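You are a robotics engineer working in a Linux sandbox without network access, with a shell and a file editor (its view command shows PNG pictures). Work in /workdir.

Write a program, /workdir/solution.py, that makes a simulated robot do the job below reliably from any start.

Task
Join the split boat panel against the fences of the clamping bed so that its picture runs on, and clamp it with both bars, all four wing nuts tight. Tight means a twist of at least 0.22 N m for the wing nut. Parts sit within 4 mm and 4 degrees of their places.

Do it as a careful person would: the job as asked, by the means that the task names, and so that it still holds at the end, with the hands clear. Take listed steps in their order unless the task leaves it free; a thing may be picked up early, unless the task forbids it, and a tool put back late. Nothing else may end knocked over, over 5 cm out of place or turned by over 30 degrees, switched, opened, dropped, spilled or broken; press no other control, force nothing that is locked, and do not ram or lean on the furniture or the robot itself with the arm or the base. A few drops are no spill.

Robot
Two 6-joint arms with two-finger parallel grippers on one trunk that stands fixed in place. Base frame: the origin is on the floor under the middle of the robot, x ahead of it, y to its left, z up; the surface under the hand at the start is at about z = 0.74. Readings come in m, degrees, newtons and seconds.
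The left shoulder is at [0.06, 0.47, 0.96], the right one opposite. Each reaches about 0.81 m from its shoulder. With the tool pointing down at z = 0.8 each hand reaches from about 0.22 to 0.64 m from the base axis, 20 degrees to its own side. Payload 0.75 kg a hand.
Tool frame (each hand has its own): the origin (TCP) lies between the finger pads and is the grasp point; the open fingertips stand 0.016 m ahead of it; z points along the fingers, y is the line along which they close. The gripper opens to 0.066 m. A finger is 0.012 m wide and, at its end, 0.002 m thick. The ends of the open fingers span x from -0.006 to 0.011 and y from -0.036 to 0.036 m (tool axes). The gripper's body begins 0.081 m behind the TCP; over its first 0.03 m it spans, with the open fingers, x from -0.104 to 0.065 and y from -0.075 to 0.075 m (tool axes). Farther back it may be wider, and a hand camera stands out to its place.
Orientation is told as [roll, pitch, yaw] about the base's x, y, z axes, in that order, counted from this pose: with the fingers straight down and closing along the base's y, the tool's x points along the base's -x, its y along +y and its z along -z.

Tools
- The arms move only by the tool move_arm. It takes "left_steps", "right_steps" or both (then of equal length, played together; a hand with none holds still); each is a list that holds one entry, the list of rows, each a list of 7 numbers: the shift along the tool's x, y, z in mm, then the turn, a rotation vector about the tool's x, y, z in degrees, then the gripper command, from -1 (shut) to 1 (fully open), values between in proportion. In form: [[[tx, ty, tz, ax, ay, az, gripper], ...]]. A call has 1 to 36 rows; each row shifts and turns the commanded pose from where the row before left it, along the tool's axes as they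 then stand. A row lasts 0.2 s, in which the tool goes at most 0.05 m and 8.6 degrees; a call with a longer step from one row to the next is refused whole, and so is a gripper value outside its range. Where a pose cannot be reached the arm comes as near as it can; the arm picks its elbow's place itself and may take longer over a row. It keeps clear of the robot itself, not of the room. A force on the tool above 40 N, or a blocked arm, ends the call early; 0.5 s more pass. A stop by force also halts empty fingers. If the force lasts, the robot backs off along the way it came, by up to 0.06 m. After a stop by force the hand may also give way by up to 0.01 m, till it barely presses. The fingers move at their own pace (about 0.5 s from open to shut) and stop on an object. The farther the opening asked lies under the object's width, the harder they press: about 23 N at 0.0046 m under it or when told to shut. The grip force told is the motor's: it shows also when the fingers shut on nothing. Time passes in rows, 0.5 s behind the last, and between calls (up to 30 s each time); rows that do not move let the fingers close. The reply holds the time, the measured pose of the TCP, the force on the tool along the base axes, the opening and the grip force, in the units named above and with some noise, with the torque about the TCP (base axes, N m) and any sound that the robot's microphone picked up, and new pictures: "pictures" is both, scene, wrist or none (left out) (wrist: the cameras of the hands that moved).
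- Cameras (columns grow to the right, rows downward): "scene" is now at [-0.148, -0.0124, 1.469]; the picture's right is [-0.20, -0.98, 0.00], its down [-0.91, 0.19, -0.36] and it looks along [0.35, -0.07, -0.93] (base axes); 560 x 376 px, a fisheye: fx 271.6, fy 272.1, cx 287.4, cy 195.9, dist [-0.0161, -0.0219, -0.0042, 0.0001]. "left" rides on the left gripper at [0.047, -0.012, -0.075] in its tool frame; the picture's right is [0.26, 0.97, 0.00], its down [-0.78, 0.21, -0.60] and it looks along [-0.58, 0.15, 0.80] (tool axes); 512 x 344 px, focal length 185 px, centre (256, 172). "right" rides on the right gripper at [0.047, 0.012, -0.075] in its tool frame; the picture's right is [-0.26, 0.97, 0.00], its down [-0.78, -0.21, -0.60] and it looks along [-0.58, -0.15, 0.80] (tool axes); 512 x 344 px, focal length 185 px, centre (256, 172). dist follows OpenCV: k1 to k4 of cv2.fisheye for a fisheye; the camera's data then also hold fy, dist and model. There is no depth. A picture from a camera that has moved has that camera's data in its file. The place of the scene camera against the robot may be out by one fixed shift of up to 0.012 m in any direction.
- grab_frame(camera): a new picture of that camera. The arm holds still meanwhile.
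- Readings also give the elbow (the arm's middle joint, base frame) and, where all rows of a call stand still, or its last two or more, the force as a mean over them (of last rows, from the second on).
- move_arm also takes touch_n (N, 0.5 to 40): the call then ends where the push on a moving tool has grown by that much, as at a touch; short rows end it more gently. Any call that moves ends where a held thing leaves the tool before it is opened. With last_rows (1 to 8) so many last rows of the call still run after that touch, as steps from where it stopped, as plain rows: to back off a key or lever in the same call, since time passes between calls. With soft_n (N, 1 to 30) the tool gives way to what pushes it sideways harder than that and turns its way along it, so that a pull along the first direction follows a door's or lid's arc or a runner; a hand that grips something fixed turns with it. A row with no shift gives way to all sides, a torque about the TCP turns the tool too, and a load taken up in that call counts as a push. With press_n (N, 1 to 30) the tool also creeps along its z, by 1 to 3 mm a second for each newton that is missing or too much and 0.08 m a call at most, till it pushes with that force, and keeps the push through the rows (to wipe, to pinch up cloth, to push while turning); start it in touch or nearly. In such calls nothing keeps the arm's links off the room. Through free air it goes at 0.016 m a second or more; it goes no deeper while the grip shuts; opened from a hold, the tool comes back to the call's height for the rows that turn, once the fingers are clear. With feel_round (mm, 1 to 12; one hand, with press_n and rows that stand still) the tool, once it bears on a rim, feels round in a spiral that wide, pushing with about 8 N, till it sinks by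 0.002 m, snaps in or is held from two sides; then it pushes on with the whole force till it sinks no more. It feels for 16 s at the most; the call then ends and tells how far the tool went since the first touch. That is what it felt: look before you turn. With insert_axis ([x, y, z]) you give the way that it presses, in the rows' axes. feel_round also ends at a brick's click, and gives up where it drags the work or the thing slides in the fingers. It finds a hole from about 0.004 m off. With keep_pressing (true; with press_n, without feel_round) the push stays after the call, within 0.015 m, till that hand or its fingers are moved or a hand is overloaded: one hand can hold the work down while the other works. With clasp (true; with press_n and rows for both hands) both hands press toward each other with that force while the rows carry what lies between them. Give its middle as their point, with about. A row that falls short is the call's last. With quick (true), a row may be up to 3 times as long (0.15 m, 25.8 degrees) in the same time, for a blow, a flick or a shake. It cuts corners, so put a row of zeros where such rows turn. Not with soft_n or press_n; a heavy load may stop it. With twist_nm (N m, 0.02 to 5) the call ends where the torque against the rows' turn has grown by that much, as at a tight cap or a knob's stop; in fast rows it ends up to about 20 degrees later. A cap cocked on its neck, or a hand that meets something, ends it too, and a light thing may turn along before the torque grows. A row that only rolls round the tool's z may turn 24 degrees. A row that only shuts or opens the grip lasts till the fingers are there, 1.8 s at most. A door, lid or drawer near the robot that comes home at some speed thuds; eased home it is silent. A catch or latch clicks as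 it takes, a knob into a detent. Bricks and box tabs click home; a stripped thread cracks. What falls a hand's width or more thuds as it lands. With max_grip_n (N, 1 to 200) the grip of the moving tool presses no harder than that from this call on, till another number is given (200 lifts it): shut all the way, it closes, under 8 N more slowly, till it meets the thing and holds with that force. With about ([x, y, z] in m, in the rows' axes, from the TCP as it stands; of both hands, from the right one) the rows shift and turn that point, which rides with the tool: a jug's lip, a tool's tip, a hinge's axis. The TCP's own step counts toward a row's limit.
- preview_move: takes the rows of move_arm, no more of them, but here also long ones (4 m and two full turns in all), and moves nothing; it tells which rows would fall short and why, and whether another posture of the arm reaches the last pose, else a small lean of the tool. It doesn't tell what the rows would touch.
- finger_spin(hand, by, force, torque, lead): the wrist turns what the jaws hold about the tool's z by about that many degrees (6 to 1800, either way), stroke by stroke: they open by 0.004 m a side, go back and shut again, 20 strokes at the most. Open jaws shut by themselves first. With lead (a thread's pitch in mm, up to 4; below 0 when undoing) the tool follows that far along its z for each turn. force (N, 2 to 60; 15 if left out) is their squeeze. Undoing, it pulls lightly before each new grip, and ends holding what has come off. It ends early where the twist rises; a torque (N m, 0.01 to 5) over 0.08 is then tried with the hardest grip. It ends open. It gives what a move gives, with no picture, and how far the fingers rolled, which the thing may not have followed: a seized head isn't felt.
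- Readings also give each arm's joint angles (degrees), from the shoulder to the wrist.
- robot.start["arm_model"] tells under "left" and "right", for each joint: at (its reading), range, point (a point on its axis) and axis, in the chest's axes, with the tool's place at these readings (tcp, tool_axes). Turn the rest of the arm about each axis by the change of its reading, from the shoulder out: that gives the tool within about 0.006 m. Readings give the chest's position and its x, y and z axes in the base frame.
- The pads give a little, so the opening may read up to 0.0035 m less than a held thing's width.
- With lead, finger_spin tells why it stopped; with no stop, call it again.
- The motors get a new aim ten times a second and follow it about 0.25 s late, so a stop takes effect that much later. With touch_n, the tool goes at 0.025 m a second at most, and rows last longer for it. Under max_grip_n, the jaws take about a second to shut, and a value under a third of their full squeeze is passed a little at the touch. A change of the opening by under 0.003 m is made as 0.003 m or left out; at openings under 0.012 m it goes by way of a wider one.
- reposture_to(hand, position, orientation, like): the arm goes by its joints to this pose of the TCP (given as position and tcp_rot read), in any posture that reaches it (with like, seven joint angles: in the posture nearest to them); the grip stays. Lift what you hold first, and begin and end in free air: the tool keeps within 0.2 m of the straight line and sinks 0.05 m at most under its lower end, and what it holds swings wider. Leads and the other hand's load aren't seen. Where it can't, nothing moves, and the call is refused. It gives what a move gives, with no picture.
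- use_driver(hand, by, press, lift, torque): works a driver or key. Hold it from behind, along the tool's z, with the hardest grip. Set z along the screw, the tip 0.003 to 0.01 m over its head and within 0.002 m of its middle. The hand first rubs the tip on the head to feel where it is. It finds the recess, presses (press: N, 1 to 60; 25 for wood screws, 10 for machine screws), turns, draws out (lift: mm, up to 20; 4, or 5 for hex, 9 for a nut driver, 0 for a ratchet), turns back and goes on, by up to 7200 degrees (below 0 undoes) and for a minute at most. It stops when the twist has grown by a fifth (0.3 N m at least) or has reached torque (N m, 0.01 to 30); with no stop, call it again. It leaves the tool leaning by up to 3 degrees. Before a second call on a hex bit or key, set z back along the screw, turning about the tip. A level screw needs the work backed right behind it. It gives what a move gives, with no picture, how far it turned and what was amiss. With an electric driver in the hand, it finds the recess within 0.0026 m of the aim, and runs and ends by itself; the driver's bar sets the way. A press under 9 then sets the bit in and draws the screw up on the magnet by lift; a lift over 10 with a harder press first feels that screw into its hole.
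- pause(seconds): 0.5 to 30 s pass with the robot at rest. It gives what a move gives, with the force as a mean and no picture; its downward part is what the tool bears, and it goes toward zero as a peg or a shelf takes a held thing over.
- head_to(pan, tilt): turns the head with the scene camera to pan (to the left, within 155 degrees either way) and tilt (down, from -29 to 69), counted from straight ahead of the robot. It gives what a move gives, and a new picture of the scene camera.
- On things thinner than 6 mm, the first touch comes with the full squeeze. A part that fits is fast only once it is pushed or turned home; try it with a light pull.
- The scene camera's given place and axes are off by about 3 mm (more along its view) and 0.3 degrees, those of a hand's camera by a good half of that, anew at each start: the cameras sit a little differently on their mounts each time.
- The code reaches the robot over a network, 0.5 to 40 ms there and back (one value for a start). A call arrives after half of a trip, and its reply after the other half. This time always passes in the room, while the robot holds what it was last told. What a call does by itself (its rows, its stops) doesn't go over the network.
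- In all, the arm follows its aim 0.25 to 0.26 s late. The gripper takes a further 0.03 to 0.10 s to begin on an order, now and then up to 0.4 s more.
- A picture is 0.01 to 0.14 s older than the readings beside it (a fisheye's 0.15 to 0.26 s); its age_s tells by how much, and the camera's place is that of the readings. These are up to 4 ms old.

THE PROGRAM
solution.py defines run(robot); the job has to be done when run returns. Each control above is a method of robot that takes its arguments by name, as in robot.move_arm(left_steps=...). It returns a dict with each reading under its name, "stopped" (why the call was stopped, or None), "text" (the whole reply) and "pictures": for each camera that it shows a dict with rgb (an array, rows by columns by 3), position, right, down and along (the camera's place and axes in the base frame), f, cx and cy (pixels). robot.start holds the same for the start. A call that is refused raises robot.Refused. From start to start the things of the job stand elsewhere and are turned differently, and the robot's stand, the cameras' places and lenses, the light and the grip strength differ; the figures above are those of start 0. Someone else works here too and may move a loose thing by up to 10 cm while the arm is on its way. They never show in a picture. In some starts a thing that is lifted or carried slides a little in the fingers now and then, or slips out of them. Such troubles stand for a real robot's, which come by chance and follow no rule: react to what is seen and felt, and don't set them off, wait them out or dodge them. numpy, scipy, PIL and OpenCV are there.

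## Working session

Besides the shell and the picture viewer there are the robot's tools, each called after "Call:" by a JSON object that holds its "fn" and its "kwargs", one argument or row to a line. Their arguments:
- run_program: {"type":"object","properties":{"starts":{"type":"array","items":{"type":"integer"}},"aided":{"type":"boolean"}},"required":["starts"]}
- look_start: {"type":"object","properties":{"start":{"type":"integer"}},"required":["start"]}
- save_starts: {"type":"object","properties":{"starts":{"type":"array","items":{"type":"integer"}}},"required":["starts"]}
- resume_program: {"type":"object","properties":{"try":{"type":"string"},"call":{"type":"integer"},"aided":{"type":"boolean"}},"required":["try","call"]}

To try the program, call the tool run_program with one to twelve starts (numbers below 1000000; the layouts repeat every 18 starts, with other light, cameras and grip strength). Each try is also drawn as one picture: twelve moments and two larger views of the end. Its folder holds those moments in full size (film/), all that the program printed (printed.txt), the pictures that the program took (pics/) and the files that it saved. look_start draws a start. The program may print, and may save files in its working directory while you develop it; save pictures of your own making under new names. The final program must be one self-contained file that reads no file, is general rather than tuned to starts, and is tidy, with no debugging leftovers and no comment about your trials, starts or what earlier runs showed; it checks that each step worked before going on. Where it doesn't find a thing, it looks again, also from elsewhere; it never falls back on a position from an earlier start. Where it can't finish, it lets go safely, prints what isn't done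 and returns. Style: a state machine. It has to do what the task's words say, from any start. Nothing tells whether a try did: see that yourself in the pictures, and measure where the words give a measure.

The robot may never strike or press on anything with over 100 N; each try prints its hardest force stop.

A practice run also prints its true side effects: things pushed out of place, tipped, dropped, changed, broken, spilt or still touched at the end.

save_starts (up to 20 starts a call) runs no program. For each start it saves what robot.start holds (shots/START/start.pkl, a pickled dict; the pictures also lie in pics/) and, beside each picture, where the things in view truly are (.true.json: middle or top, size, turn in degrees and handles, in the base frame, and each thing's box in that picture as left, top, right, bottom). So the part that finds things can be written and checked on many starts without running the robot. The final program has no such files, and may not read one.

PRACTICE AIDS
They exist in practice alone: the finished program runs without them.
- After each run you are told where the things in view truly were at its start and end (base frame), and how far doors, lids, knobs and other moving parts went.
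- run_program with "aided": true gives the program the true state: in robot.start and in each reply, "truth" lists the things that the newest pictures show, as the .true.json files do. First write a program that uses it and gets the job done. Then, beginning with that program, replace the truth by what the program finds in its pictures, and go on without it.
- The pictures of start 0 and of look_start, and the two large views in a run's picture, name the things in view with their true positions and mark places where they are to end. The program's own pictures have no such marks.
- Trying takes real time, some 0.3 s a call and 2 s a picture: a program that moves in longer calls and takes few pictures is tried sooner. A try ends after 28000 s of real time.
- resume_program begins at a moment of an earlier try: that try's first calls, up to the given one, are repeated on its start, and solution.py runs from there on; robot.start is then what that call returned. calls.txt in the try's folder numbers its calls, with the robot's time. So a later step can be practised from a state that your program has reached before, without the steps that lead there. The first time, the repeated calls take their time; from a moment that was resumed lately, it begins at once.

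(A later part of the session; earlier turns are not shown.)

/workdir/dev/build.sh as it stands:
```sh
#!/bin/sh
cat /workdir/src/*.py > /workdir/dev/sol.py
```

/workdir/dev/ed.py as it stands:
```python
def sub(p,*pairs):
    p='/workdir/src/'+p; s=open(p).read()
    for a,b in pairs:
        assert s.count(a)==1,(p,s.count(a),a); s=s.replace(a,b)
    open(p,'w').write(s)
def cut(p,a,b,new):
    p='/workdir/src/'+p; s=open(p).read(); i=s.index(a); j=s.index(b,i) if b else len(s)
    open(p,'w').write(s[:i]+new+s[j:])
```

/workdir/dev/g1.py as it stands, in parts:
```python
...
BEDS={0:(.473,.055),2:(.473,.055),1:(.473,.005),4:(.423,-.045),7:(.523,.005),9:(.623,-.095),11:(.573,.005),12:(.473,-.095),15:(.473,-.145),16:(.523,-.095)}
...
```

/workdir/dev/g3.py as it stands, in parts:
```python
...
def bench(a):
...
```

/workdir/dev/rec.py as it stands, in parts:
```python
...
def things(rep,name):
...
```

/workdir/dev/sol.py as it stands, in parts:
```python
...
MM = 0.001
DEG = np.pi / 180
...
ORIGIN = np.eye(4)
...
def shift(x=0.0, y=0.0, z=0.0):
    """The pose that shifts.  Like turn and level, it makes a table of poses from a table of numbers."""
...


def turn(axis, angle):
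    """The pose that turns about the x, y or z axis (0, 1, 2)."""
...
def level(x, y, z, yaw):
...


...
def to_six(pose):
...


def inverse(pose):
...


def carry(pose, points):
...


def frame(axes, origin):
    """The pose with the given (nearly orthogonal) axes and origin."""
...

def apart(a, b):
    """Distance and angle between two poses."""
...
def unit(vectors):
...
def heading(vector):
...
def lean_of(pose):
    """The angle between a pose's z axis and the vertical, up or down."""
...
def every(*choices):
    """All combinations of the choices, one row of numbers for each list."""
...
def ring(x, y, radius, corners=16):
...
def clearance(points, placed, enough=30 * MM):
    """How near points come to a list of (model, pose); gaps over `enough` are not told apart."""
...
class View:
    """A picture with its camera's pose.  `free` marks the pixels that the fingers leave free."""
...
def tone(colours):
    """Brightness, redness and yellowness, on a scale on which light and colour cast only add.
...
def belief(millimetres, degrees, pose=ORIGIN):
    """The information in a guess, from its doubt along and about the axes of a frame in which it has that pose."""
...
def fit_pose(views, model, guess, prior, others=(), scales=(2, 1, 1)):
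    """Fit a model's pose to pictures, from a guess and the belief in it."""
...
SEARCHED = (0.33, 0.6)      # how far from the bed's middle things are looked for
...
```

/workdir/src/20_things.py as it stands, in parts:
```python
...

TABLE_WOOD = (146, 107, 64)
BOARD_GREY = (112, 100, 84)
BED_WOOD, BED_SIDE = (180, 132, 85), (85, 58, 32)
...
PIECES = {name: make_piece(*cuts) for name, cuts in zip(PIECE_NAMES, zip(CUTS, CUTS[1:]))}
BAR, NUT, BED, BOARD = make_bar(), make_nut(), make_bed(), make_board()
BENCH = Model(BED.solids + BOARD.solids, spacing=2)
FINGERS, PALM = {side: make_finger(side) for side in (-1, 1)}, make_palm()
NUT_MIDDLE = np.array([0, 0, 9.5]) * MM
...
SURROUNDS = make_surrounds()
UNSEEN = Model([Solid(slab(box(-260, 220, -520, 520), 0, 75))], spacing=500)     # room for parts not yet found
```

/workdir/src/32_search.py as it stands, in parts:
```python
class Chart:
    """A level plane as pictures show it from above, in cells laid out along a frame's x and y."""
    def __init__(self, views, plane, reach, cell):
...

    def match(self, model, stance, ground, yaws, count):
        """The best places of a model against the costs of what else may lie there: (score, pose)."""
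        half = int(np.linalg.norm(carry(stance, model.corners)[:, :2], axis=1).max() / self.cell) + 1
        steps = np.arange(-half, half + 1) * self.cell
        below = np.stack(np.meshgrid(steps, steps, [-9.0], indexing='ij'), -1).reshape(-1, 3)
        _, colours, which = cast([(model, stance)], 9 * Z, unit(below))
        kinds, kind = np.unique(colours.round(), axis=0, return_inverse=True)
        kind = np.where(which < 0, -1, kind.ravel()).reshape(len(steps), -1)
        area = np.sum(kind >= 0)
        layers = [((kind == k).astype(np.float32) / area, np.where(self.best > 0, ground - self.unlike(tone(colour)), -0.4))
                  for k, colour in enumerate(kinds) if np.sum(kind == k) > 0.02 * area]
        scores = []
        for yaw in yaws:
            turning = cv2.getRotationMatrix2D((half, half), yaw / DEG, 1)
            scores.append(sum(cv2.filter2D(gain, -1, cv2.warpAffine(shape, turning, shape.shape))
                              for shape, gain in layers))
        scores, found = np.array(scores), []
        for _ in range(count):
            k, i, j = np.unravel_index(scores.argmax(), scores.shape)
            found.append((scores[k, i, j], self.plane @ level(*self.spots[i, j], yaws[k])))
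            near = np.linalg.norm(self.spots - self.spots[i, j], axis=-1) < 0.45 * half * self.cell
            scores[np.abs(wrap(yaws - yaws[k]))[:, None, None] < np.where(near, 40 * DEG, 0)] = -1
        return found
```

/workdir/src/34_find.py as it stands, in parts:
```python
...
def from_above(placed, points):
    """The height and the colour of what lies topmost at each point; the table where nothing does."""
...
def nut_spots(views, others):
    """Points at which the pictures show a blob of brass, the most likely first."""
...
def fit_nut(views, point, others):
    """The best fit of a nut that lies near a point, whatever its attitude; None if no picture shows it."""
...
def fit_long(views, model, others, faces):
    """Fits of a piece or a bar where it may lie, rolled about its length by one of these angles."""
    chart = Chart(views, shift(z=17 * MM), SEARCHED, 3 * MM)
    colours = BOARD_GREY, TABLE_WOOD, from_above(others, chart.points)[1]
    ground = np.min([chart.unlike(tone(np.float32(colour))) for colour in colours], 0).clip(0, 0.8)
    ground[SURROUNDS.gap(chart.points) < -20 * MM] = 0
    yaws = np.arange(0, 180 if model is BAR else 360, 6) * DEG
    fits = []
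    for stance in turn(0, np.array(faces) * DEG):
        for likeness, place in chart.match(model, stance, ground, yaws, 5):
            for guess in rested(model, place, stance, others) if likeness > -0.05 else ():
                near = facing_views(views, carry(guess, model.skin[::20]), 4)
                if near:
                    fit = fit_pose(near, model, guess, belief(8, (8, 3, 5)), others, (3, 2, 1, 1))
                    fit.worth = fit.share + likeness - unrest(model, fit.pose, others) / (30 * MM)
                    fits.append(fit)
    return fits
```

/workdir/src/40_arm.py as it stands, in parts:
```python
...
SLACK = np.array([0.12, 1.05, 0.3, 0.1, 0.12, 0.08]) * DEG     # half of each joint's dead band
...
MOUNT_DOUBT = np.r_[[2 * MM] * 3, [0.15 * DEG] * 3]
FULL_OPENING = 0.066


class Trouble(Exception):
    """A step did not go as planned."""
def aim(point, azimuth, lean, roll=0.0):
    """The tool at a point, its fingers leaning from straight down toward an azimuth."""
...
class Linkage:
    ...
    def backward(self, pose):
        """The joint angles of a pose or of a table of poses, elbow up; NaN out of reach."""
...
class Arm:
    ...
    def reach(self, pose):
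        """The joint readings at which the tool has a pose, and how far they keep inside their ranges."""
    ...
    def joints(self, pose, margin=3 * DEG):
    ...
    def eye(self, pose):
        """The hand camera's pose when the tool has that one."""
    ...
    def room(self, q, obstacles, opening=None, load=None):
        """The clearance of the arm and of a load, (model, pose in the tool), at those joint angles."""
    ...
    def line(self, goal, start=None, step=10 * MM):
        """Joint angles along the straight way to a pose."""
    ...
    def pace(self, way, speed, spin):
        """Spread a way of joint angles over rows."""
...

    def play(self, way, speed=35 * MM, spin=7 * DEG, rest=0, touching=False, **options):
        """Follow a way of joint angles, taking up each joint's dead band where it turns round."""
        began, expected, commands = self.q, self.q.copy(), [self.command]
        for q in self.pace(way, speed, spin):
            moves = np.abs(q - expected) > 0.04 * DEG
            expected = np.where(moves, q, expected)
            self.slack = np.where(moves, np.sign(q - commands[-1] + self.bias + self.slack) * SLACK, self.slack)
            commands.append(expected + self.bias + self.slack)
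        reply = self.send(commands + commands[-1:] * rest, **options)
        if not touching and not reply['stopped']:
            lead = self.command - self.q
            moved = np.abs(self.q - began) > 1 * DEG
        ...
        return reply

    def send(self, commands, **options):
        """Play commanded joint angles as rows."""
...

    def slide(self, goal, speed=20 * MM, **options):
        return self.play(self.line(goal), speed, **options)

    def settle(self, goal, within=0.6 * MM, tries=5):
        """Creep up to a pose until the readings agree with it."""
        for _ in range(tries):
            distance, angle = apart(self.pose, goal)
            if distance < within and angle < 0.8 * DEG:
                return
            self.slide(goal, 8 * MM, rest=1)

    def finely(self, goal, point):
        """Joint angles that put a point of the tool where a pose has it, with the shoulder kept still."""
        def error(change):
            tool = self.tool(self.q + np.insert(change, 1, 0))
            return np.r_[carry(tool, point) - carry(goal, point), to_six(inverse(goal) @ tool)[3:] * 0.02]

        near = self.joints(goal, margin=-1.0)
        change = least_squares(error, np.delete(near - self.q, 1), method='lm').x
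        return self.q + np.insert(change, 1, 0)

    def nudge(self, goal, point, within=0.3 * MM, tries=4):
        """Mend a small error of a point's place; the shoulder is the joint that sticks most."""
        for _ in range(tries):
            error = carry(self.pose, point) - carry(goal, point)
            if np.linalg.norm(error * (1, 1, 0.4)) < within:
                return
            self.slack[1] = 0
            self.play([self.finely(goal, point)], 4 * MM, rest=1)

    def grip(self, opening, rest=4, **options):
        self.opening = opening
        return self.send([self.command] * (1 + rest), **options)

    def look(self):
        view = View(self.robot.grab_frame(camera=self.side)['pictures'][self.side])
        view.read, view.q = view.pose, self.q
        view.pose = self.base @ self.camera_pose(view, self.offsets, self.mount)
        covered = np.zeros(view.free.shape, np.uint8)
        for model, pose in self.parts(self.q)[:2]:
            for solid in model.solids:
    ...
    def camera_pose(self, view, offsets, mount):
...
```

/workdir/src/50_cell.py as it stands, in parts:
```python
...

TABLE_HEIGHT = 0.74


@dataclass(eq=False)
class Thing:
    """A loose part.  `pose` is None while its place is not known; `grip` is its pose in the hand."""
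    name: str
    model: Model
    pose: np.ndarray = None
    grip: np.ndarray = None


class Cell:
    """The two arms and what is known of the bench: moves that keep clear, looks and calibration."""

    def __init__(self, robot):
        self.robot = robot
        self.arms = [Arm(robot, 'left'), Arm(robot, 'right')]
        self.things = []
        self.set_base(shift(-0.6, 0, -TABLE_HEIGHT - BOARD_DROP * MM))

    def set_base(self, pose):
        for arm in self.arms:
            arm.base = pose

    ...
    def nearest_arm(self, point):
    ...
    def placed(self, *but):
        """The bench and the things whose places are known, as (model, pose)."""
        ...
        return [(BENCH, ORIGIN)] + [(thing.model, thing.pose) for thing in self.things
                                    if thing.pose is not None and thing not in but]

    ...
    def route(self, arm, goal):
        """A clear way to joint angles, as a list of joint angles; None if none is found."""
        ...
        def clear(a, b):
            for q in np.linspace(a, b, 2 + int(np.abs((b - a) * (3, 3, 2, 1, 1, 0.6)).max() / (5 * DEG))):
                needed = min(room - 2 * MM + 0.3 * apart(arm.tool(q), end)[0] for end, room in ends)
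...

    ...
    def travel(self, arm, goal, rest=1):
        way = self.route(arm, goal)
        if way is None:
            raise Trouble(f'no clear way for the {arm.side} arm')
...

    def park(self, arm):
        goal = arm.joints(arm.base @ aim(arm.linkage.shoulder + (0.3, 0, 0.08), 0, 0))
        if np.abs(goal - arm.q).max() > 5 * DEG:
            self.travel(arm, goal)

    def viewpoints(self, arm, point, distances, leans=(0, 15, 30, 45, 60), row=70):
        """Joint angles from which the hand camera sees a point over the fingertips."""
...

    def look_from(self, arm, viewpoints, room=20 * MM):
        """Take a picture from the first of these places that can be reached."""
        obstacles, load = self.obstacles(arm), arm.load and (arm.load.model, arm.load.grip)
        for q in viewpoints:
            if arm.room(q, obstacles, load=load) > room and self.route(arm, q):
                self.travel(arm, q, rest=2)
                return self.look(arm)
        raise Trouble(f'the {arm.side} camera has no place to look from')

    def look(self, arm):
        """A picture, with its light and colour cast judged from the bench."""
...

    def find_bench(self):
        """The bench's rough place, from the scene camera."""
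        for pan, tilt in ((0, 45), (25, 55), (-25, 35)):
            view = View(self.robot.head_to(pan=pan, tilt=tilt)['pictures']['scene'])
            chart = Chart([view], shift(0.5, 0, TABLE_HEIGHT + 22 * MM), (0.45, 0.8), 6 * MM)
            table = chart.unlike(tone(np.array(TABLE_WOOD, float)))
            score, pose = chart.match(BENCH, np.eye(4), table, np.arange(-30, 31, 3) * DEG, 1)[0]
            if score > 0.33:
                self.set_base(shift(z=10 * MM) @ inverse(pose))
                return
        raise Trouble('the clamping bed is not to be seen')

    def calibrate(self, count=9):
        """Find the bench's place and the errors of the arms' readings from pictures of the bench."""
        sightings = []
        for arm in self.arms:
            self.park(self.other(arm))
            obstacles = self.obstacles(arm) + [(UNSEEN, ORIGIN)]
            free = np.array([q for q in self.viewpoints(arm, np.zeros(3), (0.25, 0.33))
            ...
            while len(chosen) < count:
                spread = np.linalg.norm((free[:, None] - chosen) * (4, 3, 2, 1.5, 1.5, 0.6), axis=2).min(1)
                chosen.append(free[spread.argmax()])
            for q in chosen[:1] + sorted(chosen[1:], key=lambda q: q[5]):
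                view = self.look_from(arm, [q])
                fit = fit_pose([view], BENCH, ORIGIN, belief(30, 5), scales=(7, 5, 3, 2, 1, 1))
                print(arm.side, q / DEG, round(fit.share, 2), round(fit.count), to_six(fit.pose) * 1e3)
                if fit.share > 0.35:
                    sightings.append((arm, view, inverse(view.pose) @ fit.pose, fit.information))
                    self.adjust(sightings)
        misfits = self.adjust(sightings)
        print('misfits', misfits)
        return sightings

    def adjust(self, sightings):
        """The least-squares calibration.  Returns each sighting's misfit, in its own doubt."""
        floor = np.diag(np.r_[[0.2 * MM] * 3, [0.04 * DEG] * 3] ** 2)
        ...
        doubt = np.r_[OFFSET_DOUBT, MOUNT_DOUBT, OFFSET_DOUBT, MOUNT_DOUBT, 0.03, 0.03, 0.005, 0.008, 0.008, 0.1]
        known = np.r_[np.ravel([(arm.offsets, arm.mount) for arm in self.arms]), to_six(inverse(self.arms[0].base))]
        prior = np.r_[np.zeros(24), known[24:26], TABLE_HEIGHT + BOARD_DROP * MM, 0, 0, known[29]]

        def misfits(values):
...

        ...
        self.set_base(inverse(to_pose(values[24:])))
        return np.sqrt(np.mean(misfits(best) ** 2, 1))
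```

View /workdir/v/a.png

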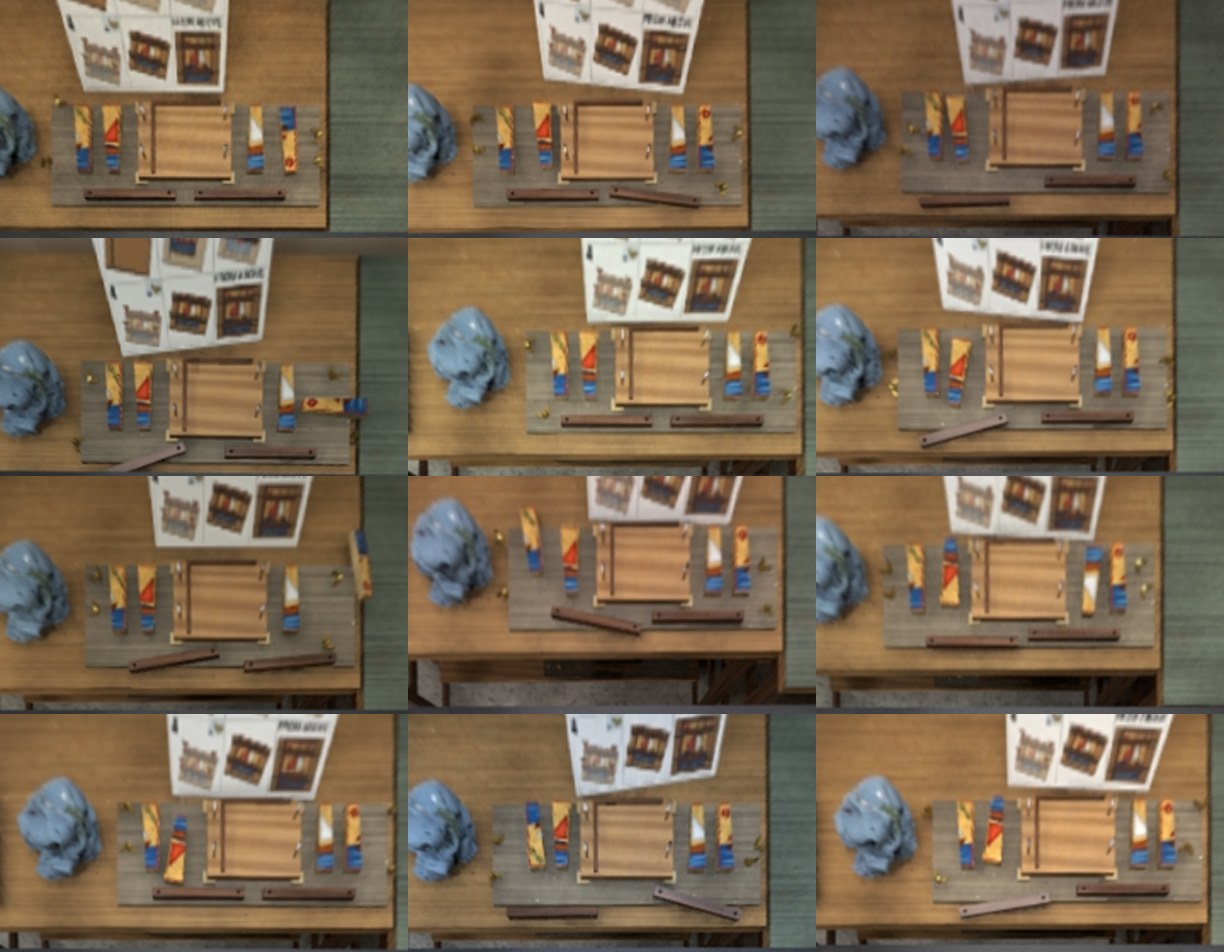

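```bash
cd /workdir/dev; python3 - <<'E'
from ed import *
sub('32_search.py',("""    def match(self, model""","""    def correlate(self, model, reach, yaws):
        \"\"\"Where the fine detail is most like that around the middle of a model: (score, pose).\"\"\"
        def detail(tones):
            mixed = np.float32(tones * (1, 4, 2))
            return mixed - cv2.GaussianBlur(mixed, (0, 0), 6)

        spots, seen = Chart([], ORIGIN, reach, self.cell).spots, detail(self.tones)
        drawings = [cv2.GaussianBlur(from_above([(model, turn(2, yaw))], spots)[1], (0, 0), 0.8) for yaw in yaws]
        scores = np.array([cv2.matchTemplate(seen, detail(tone(drawn)), cv2.TM_CCOEFF_NORMED) for drawn in drawings])
        k, i, j = np.unravel_index(scores.argmax(), scores.shape)
        return scores.max(), self.plane @ level(*(self.spots[i, j] - spots[0, 0]), yaws[k])

    def match(self, model"""))
sub('20_things.py',("TABLE_WOOD = (146, 107, 64)\n","TABLE_WOOD, TABLE_GREEN = (146, 107, 64), (78, 84, 62)\n"))
sub('34_find.py',("colours = BOARD_GREY, TABLE_WOOD, from","colours = BOARD_GREY, TABLE_WOOD, TABLE_GREEN, from"))
cut('40_arm.py','    def play(self','    def send(self','''    def play(self, way, speed=40 * MM, spin=8 * DEG, rest=0, touching=False, **options):
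        """Follow a way of joint angles, taking up each joint's dead band where it turns round."""
        began, expected, commands = self.q, self.q, [self.command]
        for q in self.pace(way, speed, spin):
            moves = np.abs(q - expected) > 0.03 * DEG
            self.slack = np.where(moves, np.sign(q - expected) * SLACK, self.slack)
            expected = np.where(moves, q, expected)
            commands.append(np.where(moves, q + self.bias + self.slack, commands[-1]))
        reply = self.send(commands + commands[-1:] * rest, **options)
        if not touching and not reply['stopped']:
            lead = self.command - self.q
            moved = np.abs(self.q - began) > np.minimum(SLACK, 0.3 * DEG)
            self.bias = np.where(moved, lead - self.slack, np.clip(self.bias, lead - SLACK, lead + SLACK))
        return reply

''')
cut('40_arm.py','    def slide(self','    def look(self','''    def slide(self, goal, speed=20 * MM, **options):
        """Go straight to a pose."""
        reply = self.play(self.line(goal), speed, **options)
        if reply['stopped']:
            raise Trouble(f'the {self.side} arm was stopped: {reply["stopped"]}')

    def settle(self, goal, within=1.5 * MM, tries=3):
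        """Creep up to a pose until the readings agree with it."""
        for _ in range(tries):
            distance, angle = apart(self.pose, goal)
            if distance < within and angle < 1 * DEG:
                return
            self.slide(goal, 12 * MM, rest=1)

    def finely(self, goal, point):
        """Joint angles that put a point of the tool where a pose has it, by wrist and shoulder alone."""
        free = np.eye(6)[[1, 3, 4, 5]]

        def error(change):
            tool = self.tool(self.q + change @ free)
            return np.r_[carry(tool, point) - carry(goal, point), 0.1 * to_six(tool @ inverse(goal))[5]]

        guess = free @ (self.reach(goal)[0] - self.q)
        return self.q + least_squares(error, np.nan_to_num(guess), method='lm').x @ free

    def take_aim(self, goal, point, within=0.2 * MM, tries=4):
        """Turn the wrist so that lowering the shoulder will bring a point of the tool to its place."""
        for _ in range(tries):
            q = self.finely(goal, point)
            if np.abs(q - self.q)[3:].max() < within / self.linkage.hand:
                return
            self.play([np.r_[self.q[:3], q[3:]]], 4 * MM, rest=1)

    def dip(self, point, height, speed=3 * MM, touching=True):
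        """Bring a point of the tool toward a height by the shoulder alone; the height that it gets to."""
        here = carry(self.pose, point)
        q = self.q + np.eye(6)[1] * (here[2] - height) / np.linalg.norm((here - self.shoulder)[:2])
        self.play([q], speed, rest=1, touching=touching)
        return carry(self.pose, point)[2]

    def grip(self, opening, rest=1, **options):
        self.opening = opening
        return self.send([self.command] * (1 + rest), **options)

''')
cut('50_cell.py','@dataclass(eq=False)','class Cell','''@dataclass(eq=False)
class Thing:
    """A loose part.  `pose` is where it was last known to be; `grip` is its pose in the hand."""
    name: str
    model: Model
    pose: np.ndarray = None
    known: bool = False
    grip: np.ndarray = None


''')
sub('50_cell.py',
("""        self.things = []
""","""        self.things = things
"""),("def __init__(self, robot):","def __init__(self, robot, things):"),
("""    def set_base(self, pose):
""","""    def set_base(self, pose):
        self.base = pose
"""),
("if thing.pose is not None and thing not in but]","if thing.known and thing not in but]"),
("""        way = self.route(arm, goal)
        if way is None:""","""        arm.base = self.base
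        way = None if goal is None else self.route(arm, goal)
        if way is None:"""),
("""        goal = arm.joints(arm.base @ aim(arm.linkage.shoulder + (0.3, 0, 0.08), 0, 0))
        if np.abs(goal - arm.q).max() > 5 * DEG:
            self.travel(arm, goal)
""","""        goal = arm.linkage.backward(aim(arm.linkage.shoulder + (0.3, 0, 0.05), 0, 0))
        if np.abs(goal - arm.q)[:5].max() > 5 * DEG:
            self.travel(arm, np.r_[goal[:5], np.clip(arm.q[5], -2, 2)])

    def call_on(self, arm):
        \"\"\"Make room for an arm.\"\"\"
        self.park(self.other(arm))
        return arm
"""),
("""    def look_from(self, arm, viewpoints, room=20 * MM):
        \"\"\"Take a picture from the first of these places that can be reached.\"\"\"
        obstacles, load = self.obstacles(arm), arm.load and (arm.load.model, arm.load.grip)
        for q in viewpoints:
            if arm.room(q, obstacles, load=load) > room and self.route(arm, q):
                self.travel(arm, q, rest=2)
                return self.look(arm)
        raise Trouble(f'the {arm.side} camera has no place to look from')
""","""    def look_at(self, arm, point, distance, unlike=(), wary=False):
        \"\"\"A picture of a point from well above, and from another side than in the views `unlike`.\"\"\"
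        def cost(q):
            way = unit(arm.eye(arm.tool(q))[:3, 3] - point)
            alike = max((way @ unit(view.pose[:3, 3] - point) for view in unlike), default=0)
            return 3 * (1 - way[2]) + 15 * max(alike - 0.85, 0) + 0.25 * np.abs((q - arm.q) * LEVERS).max()

        obstacles = self.obstacles(arm) + [(UNSEEN, ORIGIN)] * wary
        for farther in (1, 1.4, 2):
            for q in sorted(self.viewpoints(arm, point, [distance * farther]), key=cost):
                if arm.room(q, obstacles) > 20 * MM and self.route(arm, q):
                    self.travel(arm, q, rest=2)
                    return self.look(arm)
        raise Trouble(f'the {arm.side} camera has no place to look from')
"""),
("np.abs((b - a) * (3, 3, 2, 1, 1, 0.6)).max()","np.abs((b - a) * LEVERS).max()"),
("(free[:, None] - chosen) * (4, 3, 2, 1.5, 1.5, 0.6)","(free[:, None] - chosen) * LEVERS"),
("TABLE_HEIGHT = 0.74\n","TABLE_HEIGHT = 0.74\nLEVERS = np.array([3, 3, 2, 1.2, 1.2, 0.6])     # how much each joint moves the hand\n"),
("""            self.park(self.other(arm))
            obstacles""","""            self.call_on(arm)
            obstacles"""),
("""                view = self.look_from(arm, [q])
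""","""                self.travel(arm, q, rest=2)
                view = self.look(arm)
"""),
("""                print(arm.side, q / DEG, round(fit.share, 2), round(fit.count), to_six(fit.pose) * 1e3)
""",""),
("""        misfits = self.adjust(sightings)
        print('misfits', misfits)
        return sightings
""","""            if sum(seen_by is arm for seen_by, *_ in sightings) < count / 2:
                raise Trouble(f'the {arm.side} camera does not make out the bed')
        for arm, view, *_ in sightings:
            view.pose = self.base @ arm.camera_pose(view, arm.offsets, arm.mount)
        return [view for _, view, *_ in sightings]
"""),
("""from pictures of the bench.\"\"\"
        sightings""","""from pictures, and return these.\"\"\"
        sightings"""),
("""The least-squares calibration.  Returns each sighting's misfit, in its own doubt.""","The least-squares calibration."),
("""        return np.sqrt(np.mean(misfits(best) ** 2, 1))
""",""),("to_six(inverse(self.arms[0].base))","to_six(inverse(self.base))"),
)
cut('50_cell.py','    def find_bench','    def calibrate','''    def find_bench(self):
        """The bench's rough place, from the scene camera."""
        for arm in self.arms:
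            self.park(arm)
        for pan, tilt in ((0, 45), (25, 55), (-25, 35)):
            view = View(self.robot.head_to(pan=pan, tilt=tilt)['pictures']['scene'])
            chart = Chart([view], shift(0.55, 0, TABLE_HEIGHT + 30 * MM), (0.4, 0.6), 5 * MM)
            score, pose = chart.correlate(BENCH, (0.14, 0.17), np.arange(-30, 31, 3) * DEG)
            if score > 0.36:
                self.set_base(shift(z=18 * MM) @ inverse(pose))
                return
        raise Trouble('the clamping bed is not to be seen')

''')
E
cat > /workdir/src/55_keep.py <<'E'
# ------------------------------------------------------------------------ keeping track of things

SURVEY = np.array([(-150, 170, 10), (0, 250, 10), (60, 400, 10), (-90, 400, 10)]) * MM
LEAST_WORTH = {NUT: 0.8, BAR: 0.62}


def upright_bar(pose):
    """Of a bar's two like poses, the one with its y or z axis up."""
    return pose if pose[2, 1] + pose[2, 2] > 0 else pose @ turn(0, np.pi)


def middle_of(thing):
    return carry(thing.pose, NUT_MIDDLE if thing.model is NUT else np.zeros(3))


class Lookout(Cell):
    """Finds the loose things and measures where they are."""

    def identify(self, views, things):
        """Look for things anywhere in these pictures."""
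        def accept(thing, fit):
            if fit and fit.worth > LEAST_WORTH.get(thing.model, 0.55):
                thing.pose, thing.known = upright_bar(fit.pose) if thing.model is BAR else fit.pose, True

        for thing in things:
            if not thing.known and thing.model is not NUT:
                fits = fit_long(views, thing.model, self.placed(), (0, 90) if thing.model is BAR else (0,))
                accept(thing, max(fits, key=lambda fit: fit.worth, default=None))
        nuts = [thing for thing in things if thing.model is NUT and not thing.known]
        for spot in nut_spots(views, self.placed())[:12] if nuts else ():
            fit = fit_nut(views, spot, self.placed())
            if fit and all(np.linalg.norm(carry(fit.pose, NUT_MIDDLE) - middle_of(other)) > 16 * MM
                           for other in self.things if other.known and other.model is NUT):
                accept(nuts[0], fit)
            nuts = [nut for nut in nuts if not nut.known]
            if not nuts:
                break

    def survey(self, things, views=(), offset=np.zeros(3)):
        """Look over the whole work place for things."""
        views = list(views)
        for arm, side in zip(self.arms, (1, -1)):
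            self.call_on(arm)
            for point in SURVEY:
                views.append(self.look_at(arm, (point + offset) * (1, side, 1), 0.24, views[-1:], wary=True))
        self.identify(views, things)

    def search(self, thing):
        """Find a thing again: first around where it was last, then everywhere."""
        thing.known = False
        if thing.pose is not None:
            point = middle_of(thing) * (1, 1, 0) + 15 * MM * Z
            arm, views = self.call_on(self.nearest_arm(point)), []
            for _ in range(3):
                views.append(self.look_at(arm, point, 0.22, views, wary=True))
                if len(views) > 1 and not thing.known:
                    self.identify(views, [thing])
                if thing.known:
                    return
        for offset in np.array([(0, 0, 0), (70, -90, 0), (-60, 70, 0)]) * MM:
            self.survey([thing], offset=offset)
            if thing.known:
                return
        raise Trouble(f'the {thing.name} is not to be seen')

    def track(self, thing, views, millimetres=(5, 5, 1.5), degrees=(2, 1, 3)):
        """Measure a thing that should lie near its known place; the doubts are along its level axes."""
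        level_axes = level(*thing.pose[:3, 3], heading(thing.pose[:3, 0]))
        prior = belief(millimetres, degrees, inverse(level_axes) @ thing.pose)
        scales = (3, 2, 1, 1) if max(millimetres) > 3 else (2, 1, 1)
        fit = fit_pose(views, thing.model, thing.pose, prior, self.placed(thing), scales)
        thing.known = fit.share > 0.42 and fit.count > 15
        if not thing.known:
            raise Trouble(f'the {thing.name} is not where it was')
        thing.pose = fit.pose

    def inspect(self, thing):
        """Measure a thing afresh from two sides."""
        arm, views = self.call_on(self.nearest_arm(middle_of(thing))), []
        for _ in range(2):
            views.append(self.look_at(arm, middle_of(thing), 0.15 if thing.model is NUT else 0.2, views))
        if thing.model is not NUT:
            return self.track(thing, views, (6, 6, 4), (8, 3, 4))
        fit = fit_nut(views, middle_of(thing), self.placed(thing))
        thing.known = bool(fit) and fit.worth > LEAST_WORTH[NUT]
        if not thing.known:
            raise Trouble(f'the {thing.name} is not where it was')
        thing.pose = fit.pose

    def register(self, arm, view):
        """Trim an arm's calibration, till it next travels, so that the bed is where a picture shows it."""
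        about_eye = inverse(view.pose)
        prior = np.linalg.inv(sum(np.linalg.inv(part) for part in (belief(1.5, 0.1), belief(1, 0.4, about_eye))))
        fit = fit_pose([view], BENCH, ORIGIN, prior, self.placed()[1:])
        if fit.count > 25:
            arm.base, view.pose = inverse(fit.pose) @ arm.base, inverse(fit.pose) @ view.pose
        return view

    def measure_grip(self, arm, view):
        """See how the load sits between the fingers."""
        thing = arm.load
        prior = belief((4, 1, 4), (1.5, 8, 1.5 if thing.model is not NUT else 6), shift(*-PAD) @ thing.grip)
        fit = fit_pose([view], thing.model, arm.pose @ thing.grip, prior, self.placed(thing), (4, 3, 2, 1, 1))
        if fit.share < 0.3:
            raise Trouble(f'the {thing.name} is not in the fingers as it should be')
        thing.grip = inverse(arm.pose) @ fit.pose


E
cat > /workdir/src/60_plan.py <<'E'
# ------------------------------------------------------------------------------------ planning

APPROACH = 50 * MM       # how far back along the fingers the hand comes in from
HOVER = 30 * MM          # how far over its place a load is measured


@dataclass
class Hold:
    """A way to hold a thing: the tool's pose in its frame.  Only a firm hold takes it to its place."""
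    pose: np.ndarray
    width: float
    cost: float
    firm: bool


@dataclass
class Transfer:
    """One pick and place.  The thing is let go at `release`; on a relay it comes to lie at `rest`."""
    arm: Arm
    hold: Hold
    release: np.ndarray
    rest: np.ndarray


@functools.cache
def holds_of(model):
    def about(place, width, most, cost=0.0, firm=True):
        return [Hold(place @ turn(1, np.pi - lean * DEG) @ turn(2, flip) @ shift(*-PAD), width, cost, firm)
                for lean in range(-most, most + 1, 10) for flip in (0, np.pi)]

    if model is NUT:
        return about(shift(z=7 * MM), 18.6 * MM, 60) + about(level(0, 0, 18 * MM, np.pi / 2), 42 * MM, 120, firm=False)
    holds = []
    for roll in (0, np.pi / 2) if model is BAR else (0,):
        x, y, z = carry(turn(0, roll), model.corners).T
        ends = [x.min(), x.max()]
        left, right = ([side(y[x * end > 0]) for end in ends] for side in (np.max, np.min))
        middles = np.add(left, right) / 2
        for along in np.array([0, -15, 15, -30, 30]) * MM:
            place = level(along, np.interp(along, ends, middles), z.max() - 8 * MM, np.diff(middles)[0] / np.ptp(x))
            holds += about(turn(0, -roll) @ place, np.interp(along, ends, np.subtract(left, right)), 60,
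                           0.8 * (along / (30 * MM)) ** 2, firm=not roll)
    return holds


def relays(thing, others):
    """Free flat places for a thing to wait at: (release pose, resting pose, cost)."""
    model, nut = thing.model, thing.model is NUT
    if nut:
        spots = [(x, y) for x in (-150, -90, -30, 30) for y in (-330, -260, -195, 195, 260, 330)]
        spots += [(-150, -50), (-150, 50), (0, 0)]
        core, outline = ring(0, 0, 20, 8), np.r_[ring(0, 0, 32, 12), ring(0, 0, 20, 8)]
    else:
        spots = [(x, y) for x in (-150, -75, 0) for y in (-300, -240, -180, -90, -45, 0, 45, 90, 180, 240, 300)]
        half = model.high[:2] / MM
        core = every((-0.5, 0.5), (-0.6, 0.6)).T * half
        outline = every(np.linspace(-1, 1, 41), np.linspace(-1, 1, 9)).T * (half + 9)
    x, y, yaw = np.array([(*spot, yaw) for spot in spots for yaw in range(0, 360, 30 if nut else 15)]).T
    places = level(x * MM, y * MM, 0, yaw * DEG)
    under, around = (from_above(others, np.einsum('nij,kj->nki', places[:, :3], np.c_[points * MM, 0 * points[:, 0], 1 + 0 * points[:, 0]]))[0]
                     for points in (core, outline))
    heights = around.max(1)
    free = (under.min(1) > heights - 1.5 * MM) & (heights > -1 * MM) & (heights < 45 * MM)
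    if nut:
        ways = [(tilt, 0) for tilt in (0, -12, 12, -24, 24)] + [(90, 90)]
    else:
        ways = [(0, 0)] + ([(36, 0), (144, 0)] if model is BAR and thing.pose[2, 2] < 0.7 else [])
    found = []
    for place, height in zip(places[free], heights[free]):
        way = np.linalg.norm(place[:2, 3] - thing.pose[:2, 3])
        for tilts in ways:
            poses = [place @ shift(z=height - carry(stance, model.corners)[:, 2].min()) @ stance
                     for stance in turn(0, np.array(tilts) * DEG)]
            found.append((*poses, way + 10 * height + (np.sin((tilts[0] - tilts[1]) * DEG) / 0.5) ** 2))
    return found


class Planner(Lookout):
    """Chooses arms, holds and relays that bring a thing to its place."""

    def play_room(self, arm, thing, pose, hold):
        """How much wider than a thing the fingers can open around it; 0 if the hand has no room there."""
        obstacles = self.placed(thing) + [(SURROUNDS, ORIGIN), (thing.model, pose)]
        tool = pose @ hold.pose
        way = [arm.joints(tool @ shift(z=-back)) for back in (0, APPROACH / 3, APPROACH)]
        if arm.joints(shift(z=HOVER) @ tool) is None or any(q is None for q in way):
            return 0
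        for extra in np.array([20, 13, 7]) * MM:
            opening = min(hold.width + extra, FULL_OPENING)
            if all(arm.room(q, obstacles, opening) > 1.5 * MM for q in way) and \
                    clearance(carry(tool, PALM.skin), obstacles) > 6 * MM:
                return extra
        return 0

    def plan(self, thing, goals):
        """The first transfer of the easiest way to one of the goals, given as (pose, cost)."""
        holds = holds_of(thing.model)
        tools = np.array([hold.pose for hold in holds])
        drops = [(pose, None, cost) for pose, cost in goals] + relays(thing, self.placed(thing))
        rests = [thing.pose] + [rest for _, rest, _ in drops[len(goals):]]

        def strains(poses):
            def strain(arm, pose):
                sight = unit(pose[:, :3, :3] @ (arm.camera[:3, 3] - PAD))[:, 2]
                return arm.strain(pose) + 0.8 * (1 - sight)

            parts = [(np.array(poses[k:k + 50])[:, None] @ tools).reshape(-1, 4, 4) for k in range(0, len(poses), 50)]
            return np.array([np.concatenate([strain(arm, part) for part in parts]) for arm in self.arms],
                            np.float32).reshape(2, len(poses), len(holds))

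        put = strains([release for release, _, _ in drops])
        put[:, :len(goals)] *= np.where([hold.firm for hold in holds], 1.5, np.inf)
        put += np.array([cost for *_, cost in drops])[:, None]
        get = strains(rests) + [2.0 + hold.cost for hold in holds]
        checked = set()

        def feasible(table, poses, *index):
            a, k, h = index
            if (id(table), *index) not in checked:
                checked.add((id(table), *index))
                extra = self.play_room(self.arms[a], thing, poses[k], holds[h])
                table[index] += np.inf if not extra else 0.5 * (table is get and extra < 10 * MM)
            return np.isfinite(table[index])

        releases = [release for release, _, _ in drops]
        for _ in range(1500):
            ahead = np.r_[np.zeros(len(goals)), np.full(len(rests) - 1, np.inf)]
            for _ in range(4):
                onward = put + ahead[:, None]
                totals = get + onward.min(1)[:, None]
                ahead[len(goals):] = totals.min((0, 2))[1:]
            if not np.isfinite(totals[:, 0].min()):
                break
            steps, rest = [], 0
            while len(steps) < 4:
                a, h = np.unravel_index(totals[:, rest].argmin(), totals[:, rest].shape)
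                drop = onward[a, :, h].argmin()
                if not (feasible(get, rests, a, rest, h) & feasible(put, releases, a, drop, h)):
                    break
                steps.append(Transfer(self.arms[a], holds[h], *drops[drop][:2]))
                if drop < len(goals):
                    return steps
                rest = drop - len(goals) + 1
        raise Trouble(f'neither arm can bring the {thing.name} to its place')


E
python3 - <<'E'
import sys; sys.path.insert(0,'/workdir/dev')
from ed import *
sub('40_arm.py',("FULL_OPENING = 0.066\n","FULL_OPENING = 0.066\nPAD = np.array([4, 0, 11]) * MM      # where the fingers grip, in the tool's frame\n"))
E
sh build.sh; python3 -c "
from dbg import *
print(tone(np.array(TABLE_GREEN,float)))"; sed -n 1,400p ../layouts.txt | grep -c '^---'
```

```text
[ 4.48 -0.08  0.36]
18
```

```bash
cd /workdir; ls -la src; wc -l src/*.py; sed -n 1,140p src/50_cell.py
```

```text
total 96
drwxr-xr-x 2 agent agent  4096 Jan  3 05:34 .
drwxr-xr-x 9 agent agent  4096 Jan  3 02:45 ..
-rw-r--r-- 1 agent agent  3273 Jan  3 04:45 00_head.py
-rw-r--r-- 1 agent agent  6231 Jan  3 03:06 10_solids.py
-rw-r--r-- 1 agent agent  7388 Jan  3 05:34 20_things.py
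-rw-r--r-- 1 agent agent  7844 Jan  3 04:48 30_vision.py
-rw-r--r-- 1 agent agent  3591 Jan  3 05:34 32_search.py
-rw-r--r-- 1 agent agent  8574 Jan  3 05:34 34_find.py
-rw-r--r-- 1 agent agent 12651 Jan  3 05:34 40_arm.py
-rw-r--r-- 1 agent agent  9369 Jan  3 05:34 50_cell.py
-rw-r--r-- 1 agent agent  5285 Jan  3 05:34 55_keep.py
-rw-r--r-- 1 agent agent  7086 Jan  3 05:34 60_plan.py
  115 src/00_head.py
  124 src/10_solids.py
  141 src/20_things.py
  161 src/30_vision.py
   60 src/32_search.py
  156 src/34_find.py
  253 src/40_arm.py
  191 src/50_cell.py
  108 src/55_keep.py
  146 src/60_plan.py
 1455 total
# ----------------------------------------------------------------------------- moving and seeing

TABLE_HEIGHT = 0.74
LEVERS = np.array([3, 3, 2, 1.2, 1.2, 0.6])     # how much each joint moves the hand


@dataclass(eq=False)
class Thing:
    """A loose part.  `pose` is where it was last known to be; `grip` is its pose in the hand."""
    name: str
    model: Model
    pose: np.ndarray = None
    known: bool = False
    grip: np.ndarray = None


class Cell:
    """The two arms and what is known of the bench: moves that keep clear, looks and calibration."""

    def __init__(self, robot, things):
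        self.robot = robot
        self.arms = [Arm(robot, 'left'), Arm(robot, 'right')]
        self.things = things
        self.set_base(shift(-0.6, 0, -TABLE_HEIGHT - BOARD_DROP * MM))

    def set_base(self, pose):
        self.base = pose
        for arm in self.arms:
            arm.base = pose

    def other(self, arm):
        return self.arms[arm is self.arms[0]]

    def nearest_arm(self, point):
        return min(self.arms, key=lambda arm: np.linalg.norm(arm.shoulder - point))

    def placed(self, *but):
        """The bench and the things whose places are known, as (model, pose)."""
        for arm in self.arms:
            if arm.load:
                arm.load.pose = arm.pose @ arm.load.grip
        return [(BENCH, ORIGIN)] + [(thing.model, thing.pose) for thing in self.things
                                    if thing.known and thing not in but]

    def obstacles(self, arm, *but):
        other = self.other(arm)
        return self.placed(arm.load, *but) + [(SURROUNDS, ORIGIN)] + other.parts(other.q)

    def route(self, arm, goal):
        """A clear way to joint angles, as a list of joint angles; None if none is found."""
        obstacles, load = self.obstacles(arm), arm.load and (arm.load.model, arm.load.grip)
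        ends = [(arm.tool(q), arm.room(q, obstacles, load=load)) for q in (arm.q, goal)]

        def clear(a, b):
            for q in np.linspace(a, b, 2 + int(np.abs((b - a) * LEVERS).max() / (5 * DEG))):
                needed = min(room - 2 * MM + 0.3 * apart(arm.tool(q), end)[0] for end, room in ends)
                if arm.room(q, obstacles, load=load) < min(needed, 25 * MM):
                    return False
            return True

        def raised(q, angle):
            return np.minimum(q + np.array([0, -1, 0.3, 0, 0.4, 0]) * angle * DEG, arm.linkage.high - 2 * DEG)

        for first, second in ((0, 0), (8, 8), (16, 16), (25, 25), (0, 16), (16, 0), (40, 40)):
            way = [arm.q, raised(arm.q, first), raised(goal, second), goal]
            if all(clear(a, b) for a, b in zip(way, way[1:])):
                return way[1:]
        return None

    def travel(self, arm, goal, rest=1):
        arm.base = self.base
        way = None if goal is None else self.route(arm, goal)
        if way is None:
            raise Trouble(f'no clear way for the {arm.side} arm')
        if arm.play(way, rest=rest)['stopped'] or apart(arm.pose, arm.tool(goal))[0] > 30 * MM:
            raise Trouble(f'the {arm.side} arm was held up on its way')

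    def park(self, arm):
        goal = arm.linkage.backward(aim(arm.linkage.shoulder + (0.3, 0, 0.05), 0, 0))
        if np.abs(goal - arm.q)[:5].max() > 5 * DEG:
            self.travel(arm, np.r_[goal[:5], np.clip(arm.q[5], -2, 2)])

    def call_on(self, arm):
        """Make room for an arm."""
        self.park(self.other(arm))
        return arm

    def viewpoints(self, arm, point, distances, leans=(0, 15, 30, 45, 60), row=70):
        """Joint angles from which the hand camera sees a point over the fingertips."""
        ray = unit(arm.camera[:3, :3] @ (0, (row - 172) / 185, 1))
        outward = heading(point - arm.shoulder)
        found = []
        for distance, lean, roll in itertools.product(distances, leans, range(-180, 180, 30)):
            for azimuth in (0, -50, 50) if lean else (0,):
                pose = aim(point, outward + azimuth * DEG, lean * DEG, (roll + azimuth) * DEG)
                found.append(arm.joints(pose @ shift(*(-ray * distance - arm.camera[:3, 3])), 6 * DEG))
        return [q for q in found if q is not None]

    def look_at(self, arm, point, distance, unlike=(), wary=False):
        """A picture of a point from well above, and from another side than in the views `unlike`."""
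        def cost(q):
            way = unit(arm.eye(arm.tool(q))[:3, 3] - point)
            alike = max((way @ unit(view.pose[:3, 3] - point) for view in unlike), default=0)
            return 3 * (1 - way[2]) + 15 * max(alike - 0.85, 0) + 0.25 * np.abs((q - arm.q) * LEVERS).max()

        obstacles = self.obstacles(arm) + [(UNSEEN, ORIGIN)] * wary
        for farther in (1, 1.4, 2):
            for q in sorted(self.viewpoints(arm, point, [distance * farther]), key=cost):
                if arm.room(q, obstacles) > 20 * MM and self.route(arm, q):
                    self.travel(arm, q, rest=2)
                    return self.look(arm)
        raise Trouble(f'the {arm.side} camera has no place to look from')

    def look(self, arm):
        """A picture, with its light and colour cast judged from the bench."""
        view = arm.look()
        pixels = np.stack(np.meshgrid(np.arange(4, 512, 8.0), np.arange(4, 344, 8.0)), -1)
        _, colours, which = cast(self.placed(), view.pose[:3, 3], view.rays(pixels))
        bare = (which == 0) & view.shows(pixels).ravel()
        if bare.sum() > 60:
            arm.tint = np.median(tone(view.sample(pixels, 2.0)).reshape(-1, 3)[bare] - tone(colours[bare]), 0)
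        view.tint = arm.tint
        return view

    def find_bench(self):
        """The bench's rough place, from the scene camera."""
        for arm in self.arms:
            self.park(arm)
        for pan, tilt in ((0, 45), (25, 55), (-25, 35)):
            view = View(self.robot.head_to(pan=pan, tilt=tilt)['pictures']['scene'])
            chart = Chart([view], shift(0.55, 0, TABLE_HEIGHT + 30 * MM), (0.4, 0.6), 5 * MM)
            score, pose = chart.correlate(BENCH, (0.14, 0.17), np.arange(-30, 31, 3) * DEG)
            if score > 0.36:
                self.set_base(shift(z=18 * MM) @ inverse(pose))
                return
        raise Trouble('the clamping bed is not to be seen')

    def calibrate(self, count=9):
        """Find the bench's place and the errors of the arms' readings from pictures, and return these."""
        sightings = []
```

```bash
cd /workdir/dev; python3 - <<'E'
from ed import *
sub('20_things.py',("(78, 84, 62)","(78, 82, 69)"))
cut('60_plan.py','def relays(','class Planner','''def relays(thing, others):
    """Free flat places for a thing to wait at: (release pose, resting pose, cost)."""
    model = thing.model
    if model is NUT:
        xs, ys, step = (-150, -80, 0), (-330, -260, -195, -60, 0, 60, 195, 260, 330), 30
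        half, rim, ways = np.array([24, 24]) * MM, 10 * MM, [(tilt, 0) for tilt in (0, -12, 12, -24, 24)] + [(90, 90)]
    else:
        xs, ys, step = (-150, -75, 0), (-300, -240, -180, -90, -45, 0, 45, 90, 180, 240, 300), 15
        half, rim, ways = model.high[:2], 9 * MM, [(0, 0)]
        ways += [(36, 0), (144, 0)] * (model is BAR and abs(thing.pose[2, 2]) < 0.7)
    x, y, yaw = every(xs, ys, range(0, 360, step))
    places = level(x * MM, y * MM, 0, yaw * DEG)
    chart = Chart([], ORIGIN, SEARCHED, 3 * MM)
    relief = from_above(others, chart.spots)[0]

    def heights(reach):
        grid = every(*(np.linspace(-r, r, 2 + int(r / (2 * MM))) for r in reach)).T
        cells = (places[:, None, :2, 3] + grid @ places[:, :2, :2].transpose(0, 2, 1) + SEARCHED) / chart.cell
        return relief[tuple(np.moveaxis(cells.round().astype(int), -1, 0))]

    tops = heights(half + rim).max(1)
    free = (heights(half * 0.6).min(1) > tops - 1.5 * MM) & (tops > -1 * MM) & (tops < 45 * MM)
    found = []
    for place, top in zip(places[free], tops[free]):
        cost = np.linalg.norm(place[:2, 3] - thing.pose[:2, 3]) + 10 * top
        for tilts in np.array(ways) * DEG:
            poses = [place @ shift(z=top - carry(stance, model.corners)[:, 2].min()) @ stance for stance in turn(0, tilts)]
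            found.append((*poses, cost + 4 * np.sin(tilts[0] - tilts[1]) ** 2))
    return found


''')
E
sh build.sh; cat > p1.py <<'E'
from dbg import *
from g1 import BEDS
import re
def layout(s):
    txt=open('/workdir/layouts.txt').read().split('--- ')[1:][s]; out=[]
    for l in txt.split('\n')[1:]:
        m=re.match(r'\s+(.*?)\s*\[(.*?)\] (\S+) (\S+) \[',l)
        if m: out.append((m[1],np.array(eval(m[2])),float(m[3]),float(m[4])))
    return out
class R: pass
def setup(s):
    r=R(); r.start=pickle.load(open(f'/workdir/shots/{s}/start.pkl','rb')); bed=np.r_[BEDS[s],.752]; T=[]
    for n,p,yaw,tilt in layout(s):
        p=p-bed
        for k,(m,h) in PIECES.items():
            if k.startswith(n): T.append(Thing(k,m,level(*p,(yaw+90)*DEG)@turn(0,tilt*DEG),True))
        if n=='clamping bar': T.append(Thing('bar',BAR,upright_bar(level(*p,yaw*DEG)@turn(0,tilt*DEG)),True))
        if n=='wing nut': T.append(Thing('nut',NUT,level(*p,yaw*DEG)@turn(0,tilt*DEG)@shift(z=-.012),True))
    c=Planner(r,T); c.set_base(shift(*-bed)); return c
def desc(c,t,steps):
    out=[]; pose=t.pose
    for st in steps:
        a,b=pose@st.hold.pose,st.release@st.hold.pose
        out.append('%s %d>%d (%d,%d,%d|%d/%d)'%(st.arm.side[0],lean_of(a)/DEG,lean_of(b)/DEG,*st.release[:3,3]/MM,heading(st.release[:3,0])/DEG,np.arccos(np.clip(st.release[2,2],-1,1))/DEG)); pose=st.rest
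    return ' ; '.join(out)
if __name__=='__main__':
  for s in map(int,sys.argv[1:]):
    c=setup(s); print('---',s)
    def go(t,goals):
        t0=time.time()
        try: st=c.plan(t,goals); print('  ',t.name[:5],desc(c,t,st),'%.1fs'%(time.time()-t0)); return st[-1].release
        except Trouble as e: print('  ',t.name,'FAIL','%.1fs'%(time.time()-t0)); return goals[0][0]
    for n,(m,h) in PIECES.items():
        t=[t for t in c.things if t.name==n][0]; go(t,[(shift(-.005,-.009)@h,0)]); t.pose=h
    bars=sorted([t for t in c.things if t.model is BAR],key=lambda t:t.pose[1,3]*(1 if BEDS[s][1]<0 else -1))
    for t,x in zip(bars,(.055,-.055)):
        go(t,[(level(x,0,.05,y*DEG)@turn(0,k*DEG),0) for y in (90,-90) for k in (0,180)]); t.pose=level(x,0,.05,np.pi/2)
    for side in (1,-1):
        for t,x in zip([t for t in c.things if t.model is NUT and t.pose[1,3]*side>0],(.055,-.055)):
            t.pose=go(t,[(level(x,side*.115,.069,y*DEG),0) for y in range(0,360,15)])
E
python3 p1.py 0 3 4 5 7 9 11 15
```

```text
--- 0
   sun p r 10>10 (-75,-45,30|75/0) ; l 0>0 (-3,55,30|0/0) 0.2s
   red sail piece FAIL 1.5s
   white sail piece FAIL 2.0s
   sprig piece FAIL 2.5sTraceback (most recent call last):
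  File "/workdir/dev/p1.py", line 37, in <module>
    go(t,[(level(x,0,.05,y*DEG)@turn(0,k*DEG),0) for y in (90,-90) for k in (0,180)]); t.pose=level(x,0,.05,np.pi/2)
    ~~^^^^^^^^^^^^^^^^^^^^^^^^^^^^^^^^^^^^^^^^^^^^^^^^^^^^^^^^^^^^^^^^^^^^^^^^^^^^^^^
  File "/workdir/dev/p1.py", line 31, in go
    try: st=c.plan(t,goals); print('  ',t.name[:5],desc(c,t,st),'%.1fs'%(time.time()-t0)); return st[-1].release
            ~~~~~~^^^^^^^^^
  File "/workdir/dev/sol.py", line 1407, in plan
    drops = [(pose, None, cost) for pose, cost in goals] + relays(thing, self.placed(thing))
                                                           ~~~~~~^^^^^^^^^^^^^^^^^^^^^^^^^^^
  File "/workdir/dev/sol.py", line 1364, in relays
    ways += [(36, 0), (144, 0)] * (model is BAR and abs(thing.pose[2, 2]) < 0.7)
            ~~~~~~~~~~~~~~~~~~~~^~~~~~~~~~~~~~~~~~~~~~~~~~~~~~~~~~~~~~~~~~~~~~~~
TypeError: can't multiply sequence by non-int of type 'numpy.bool'
```

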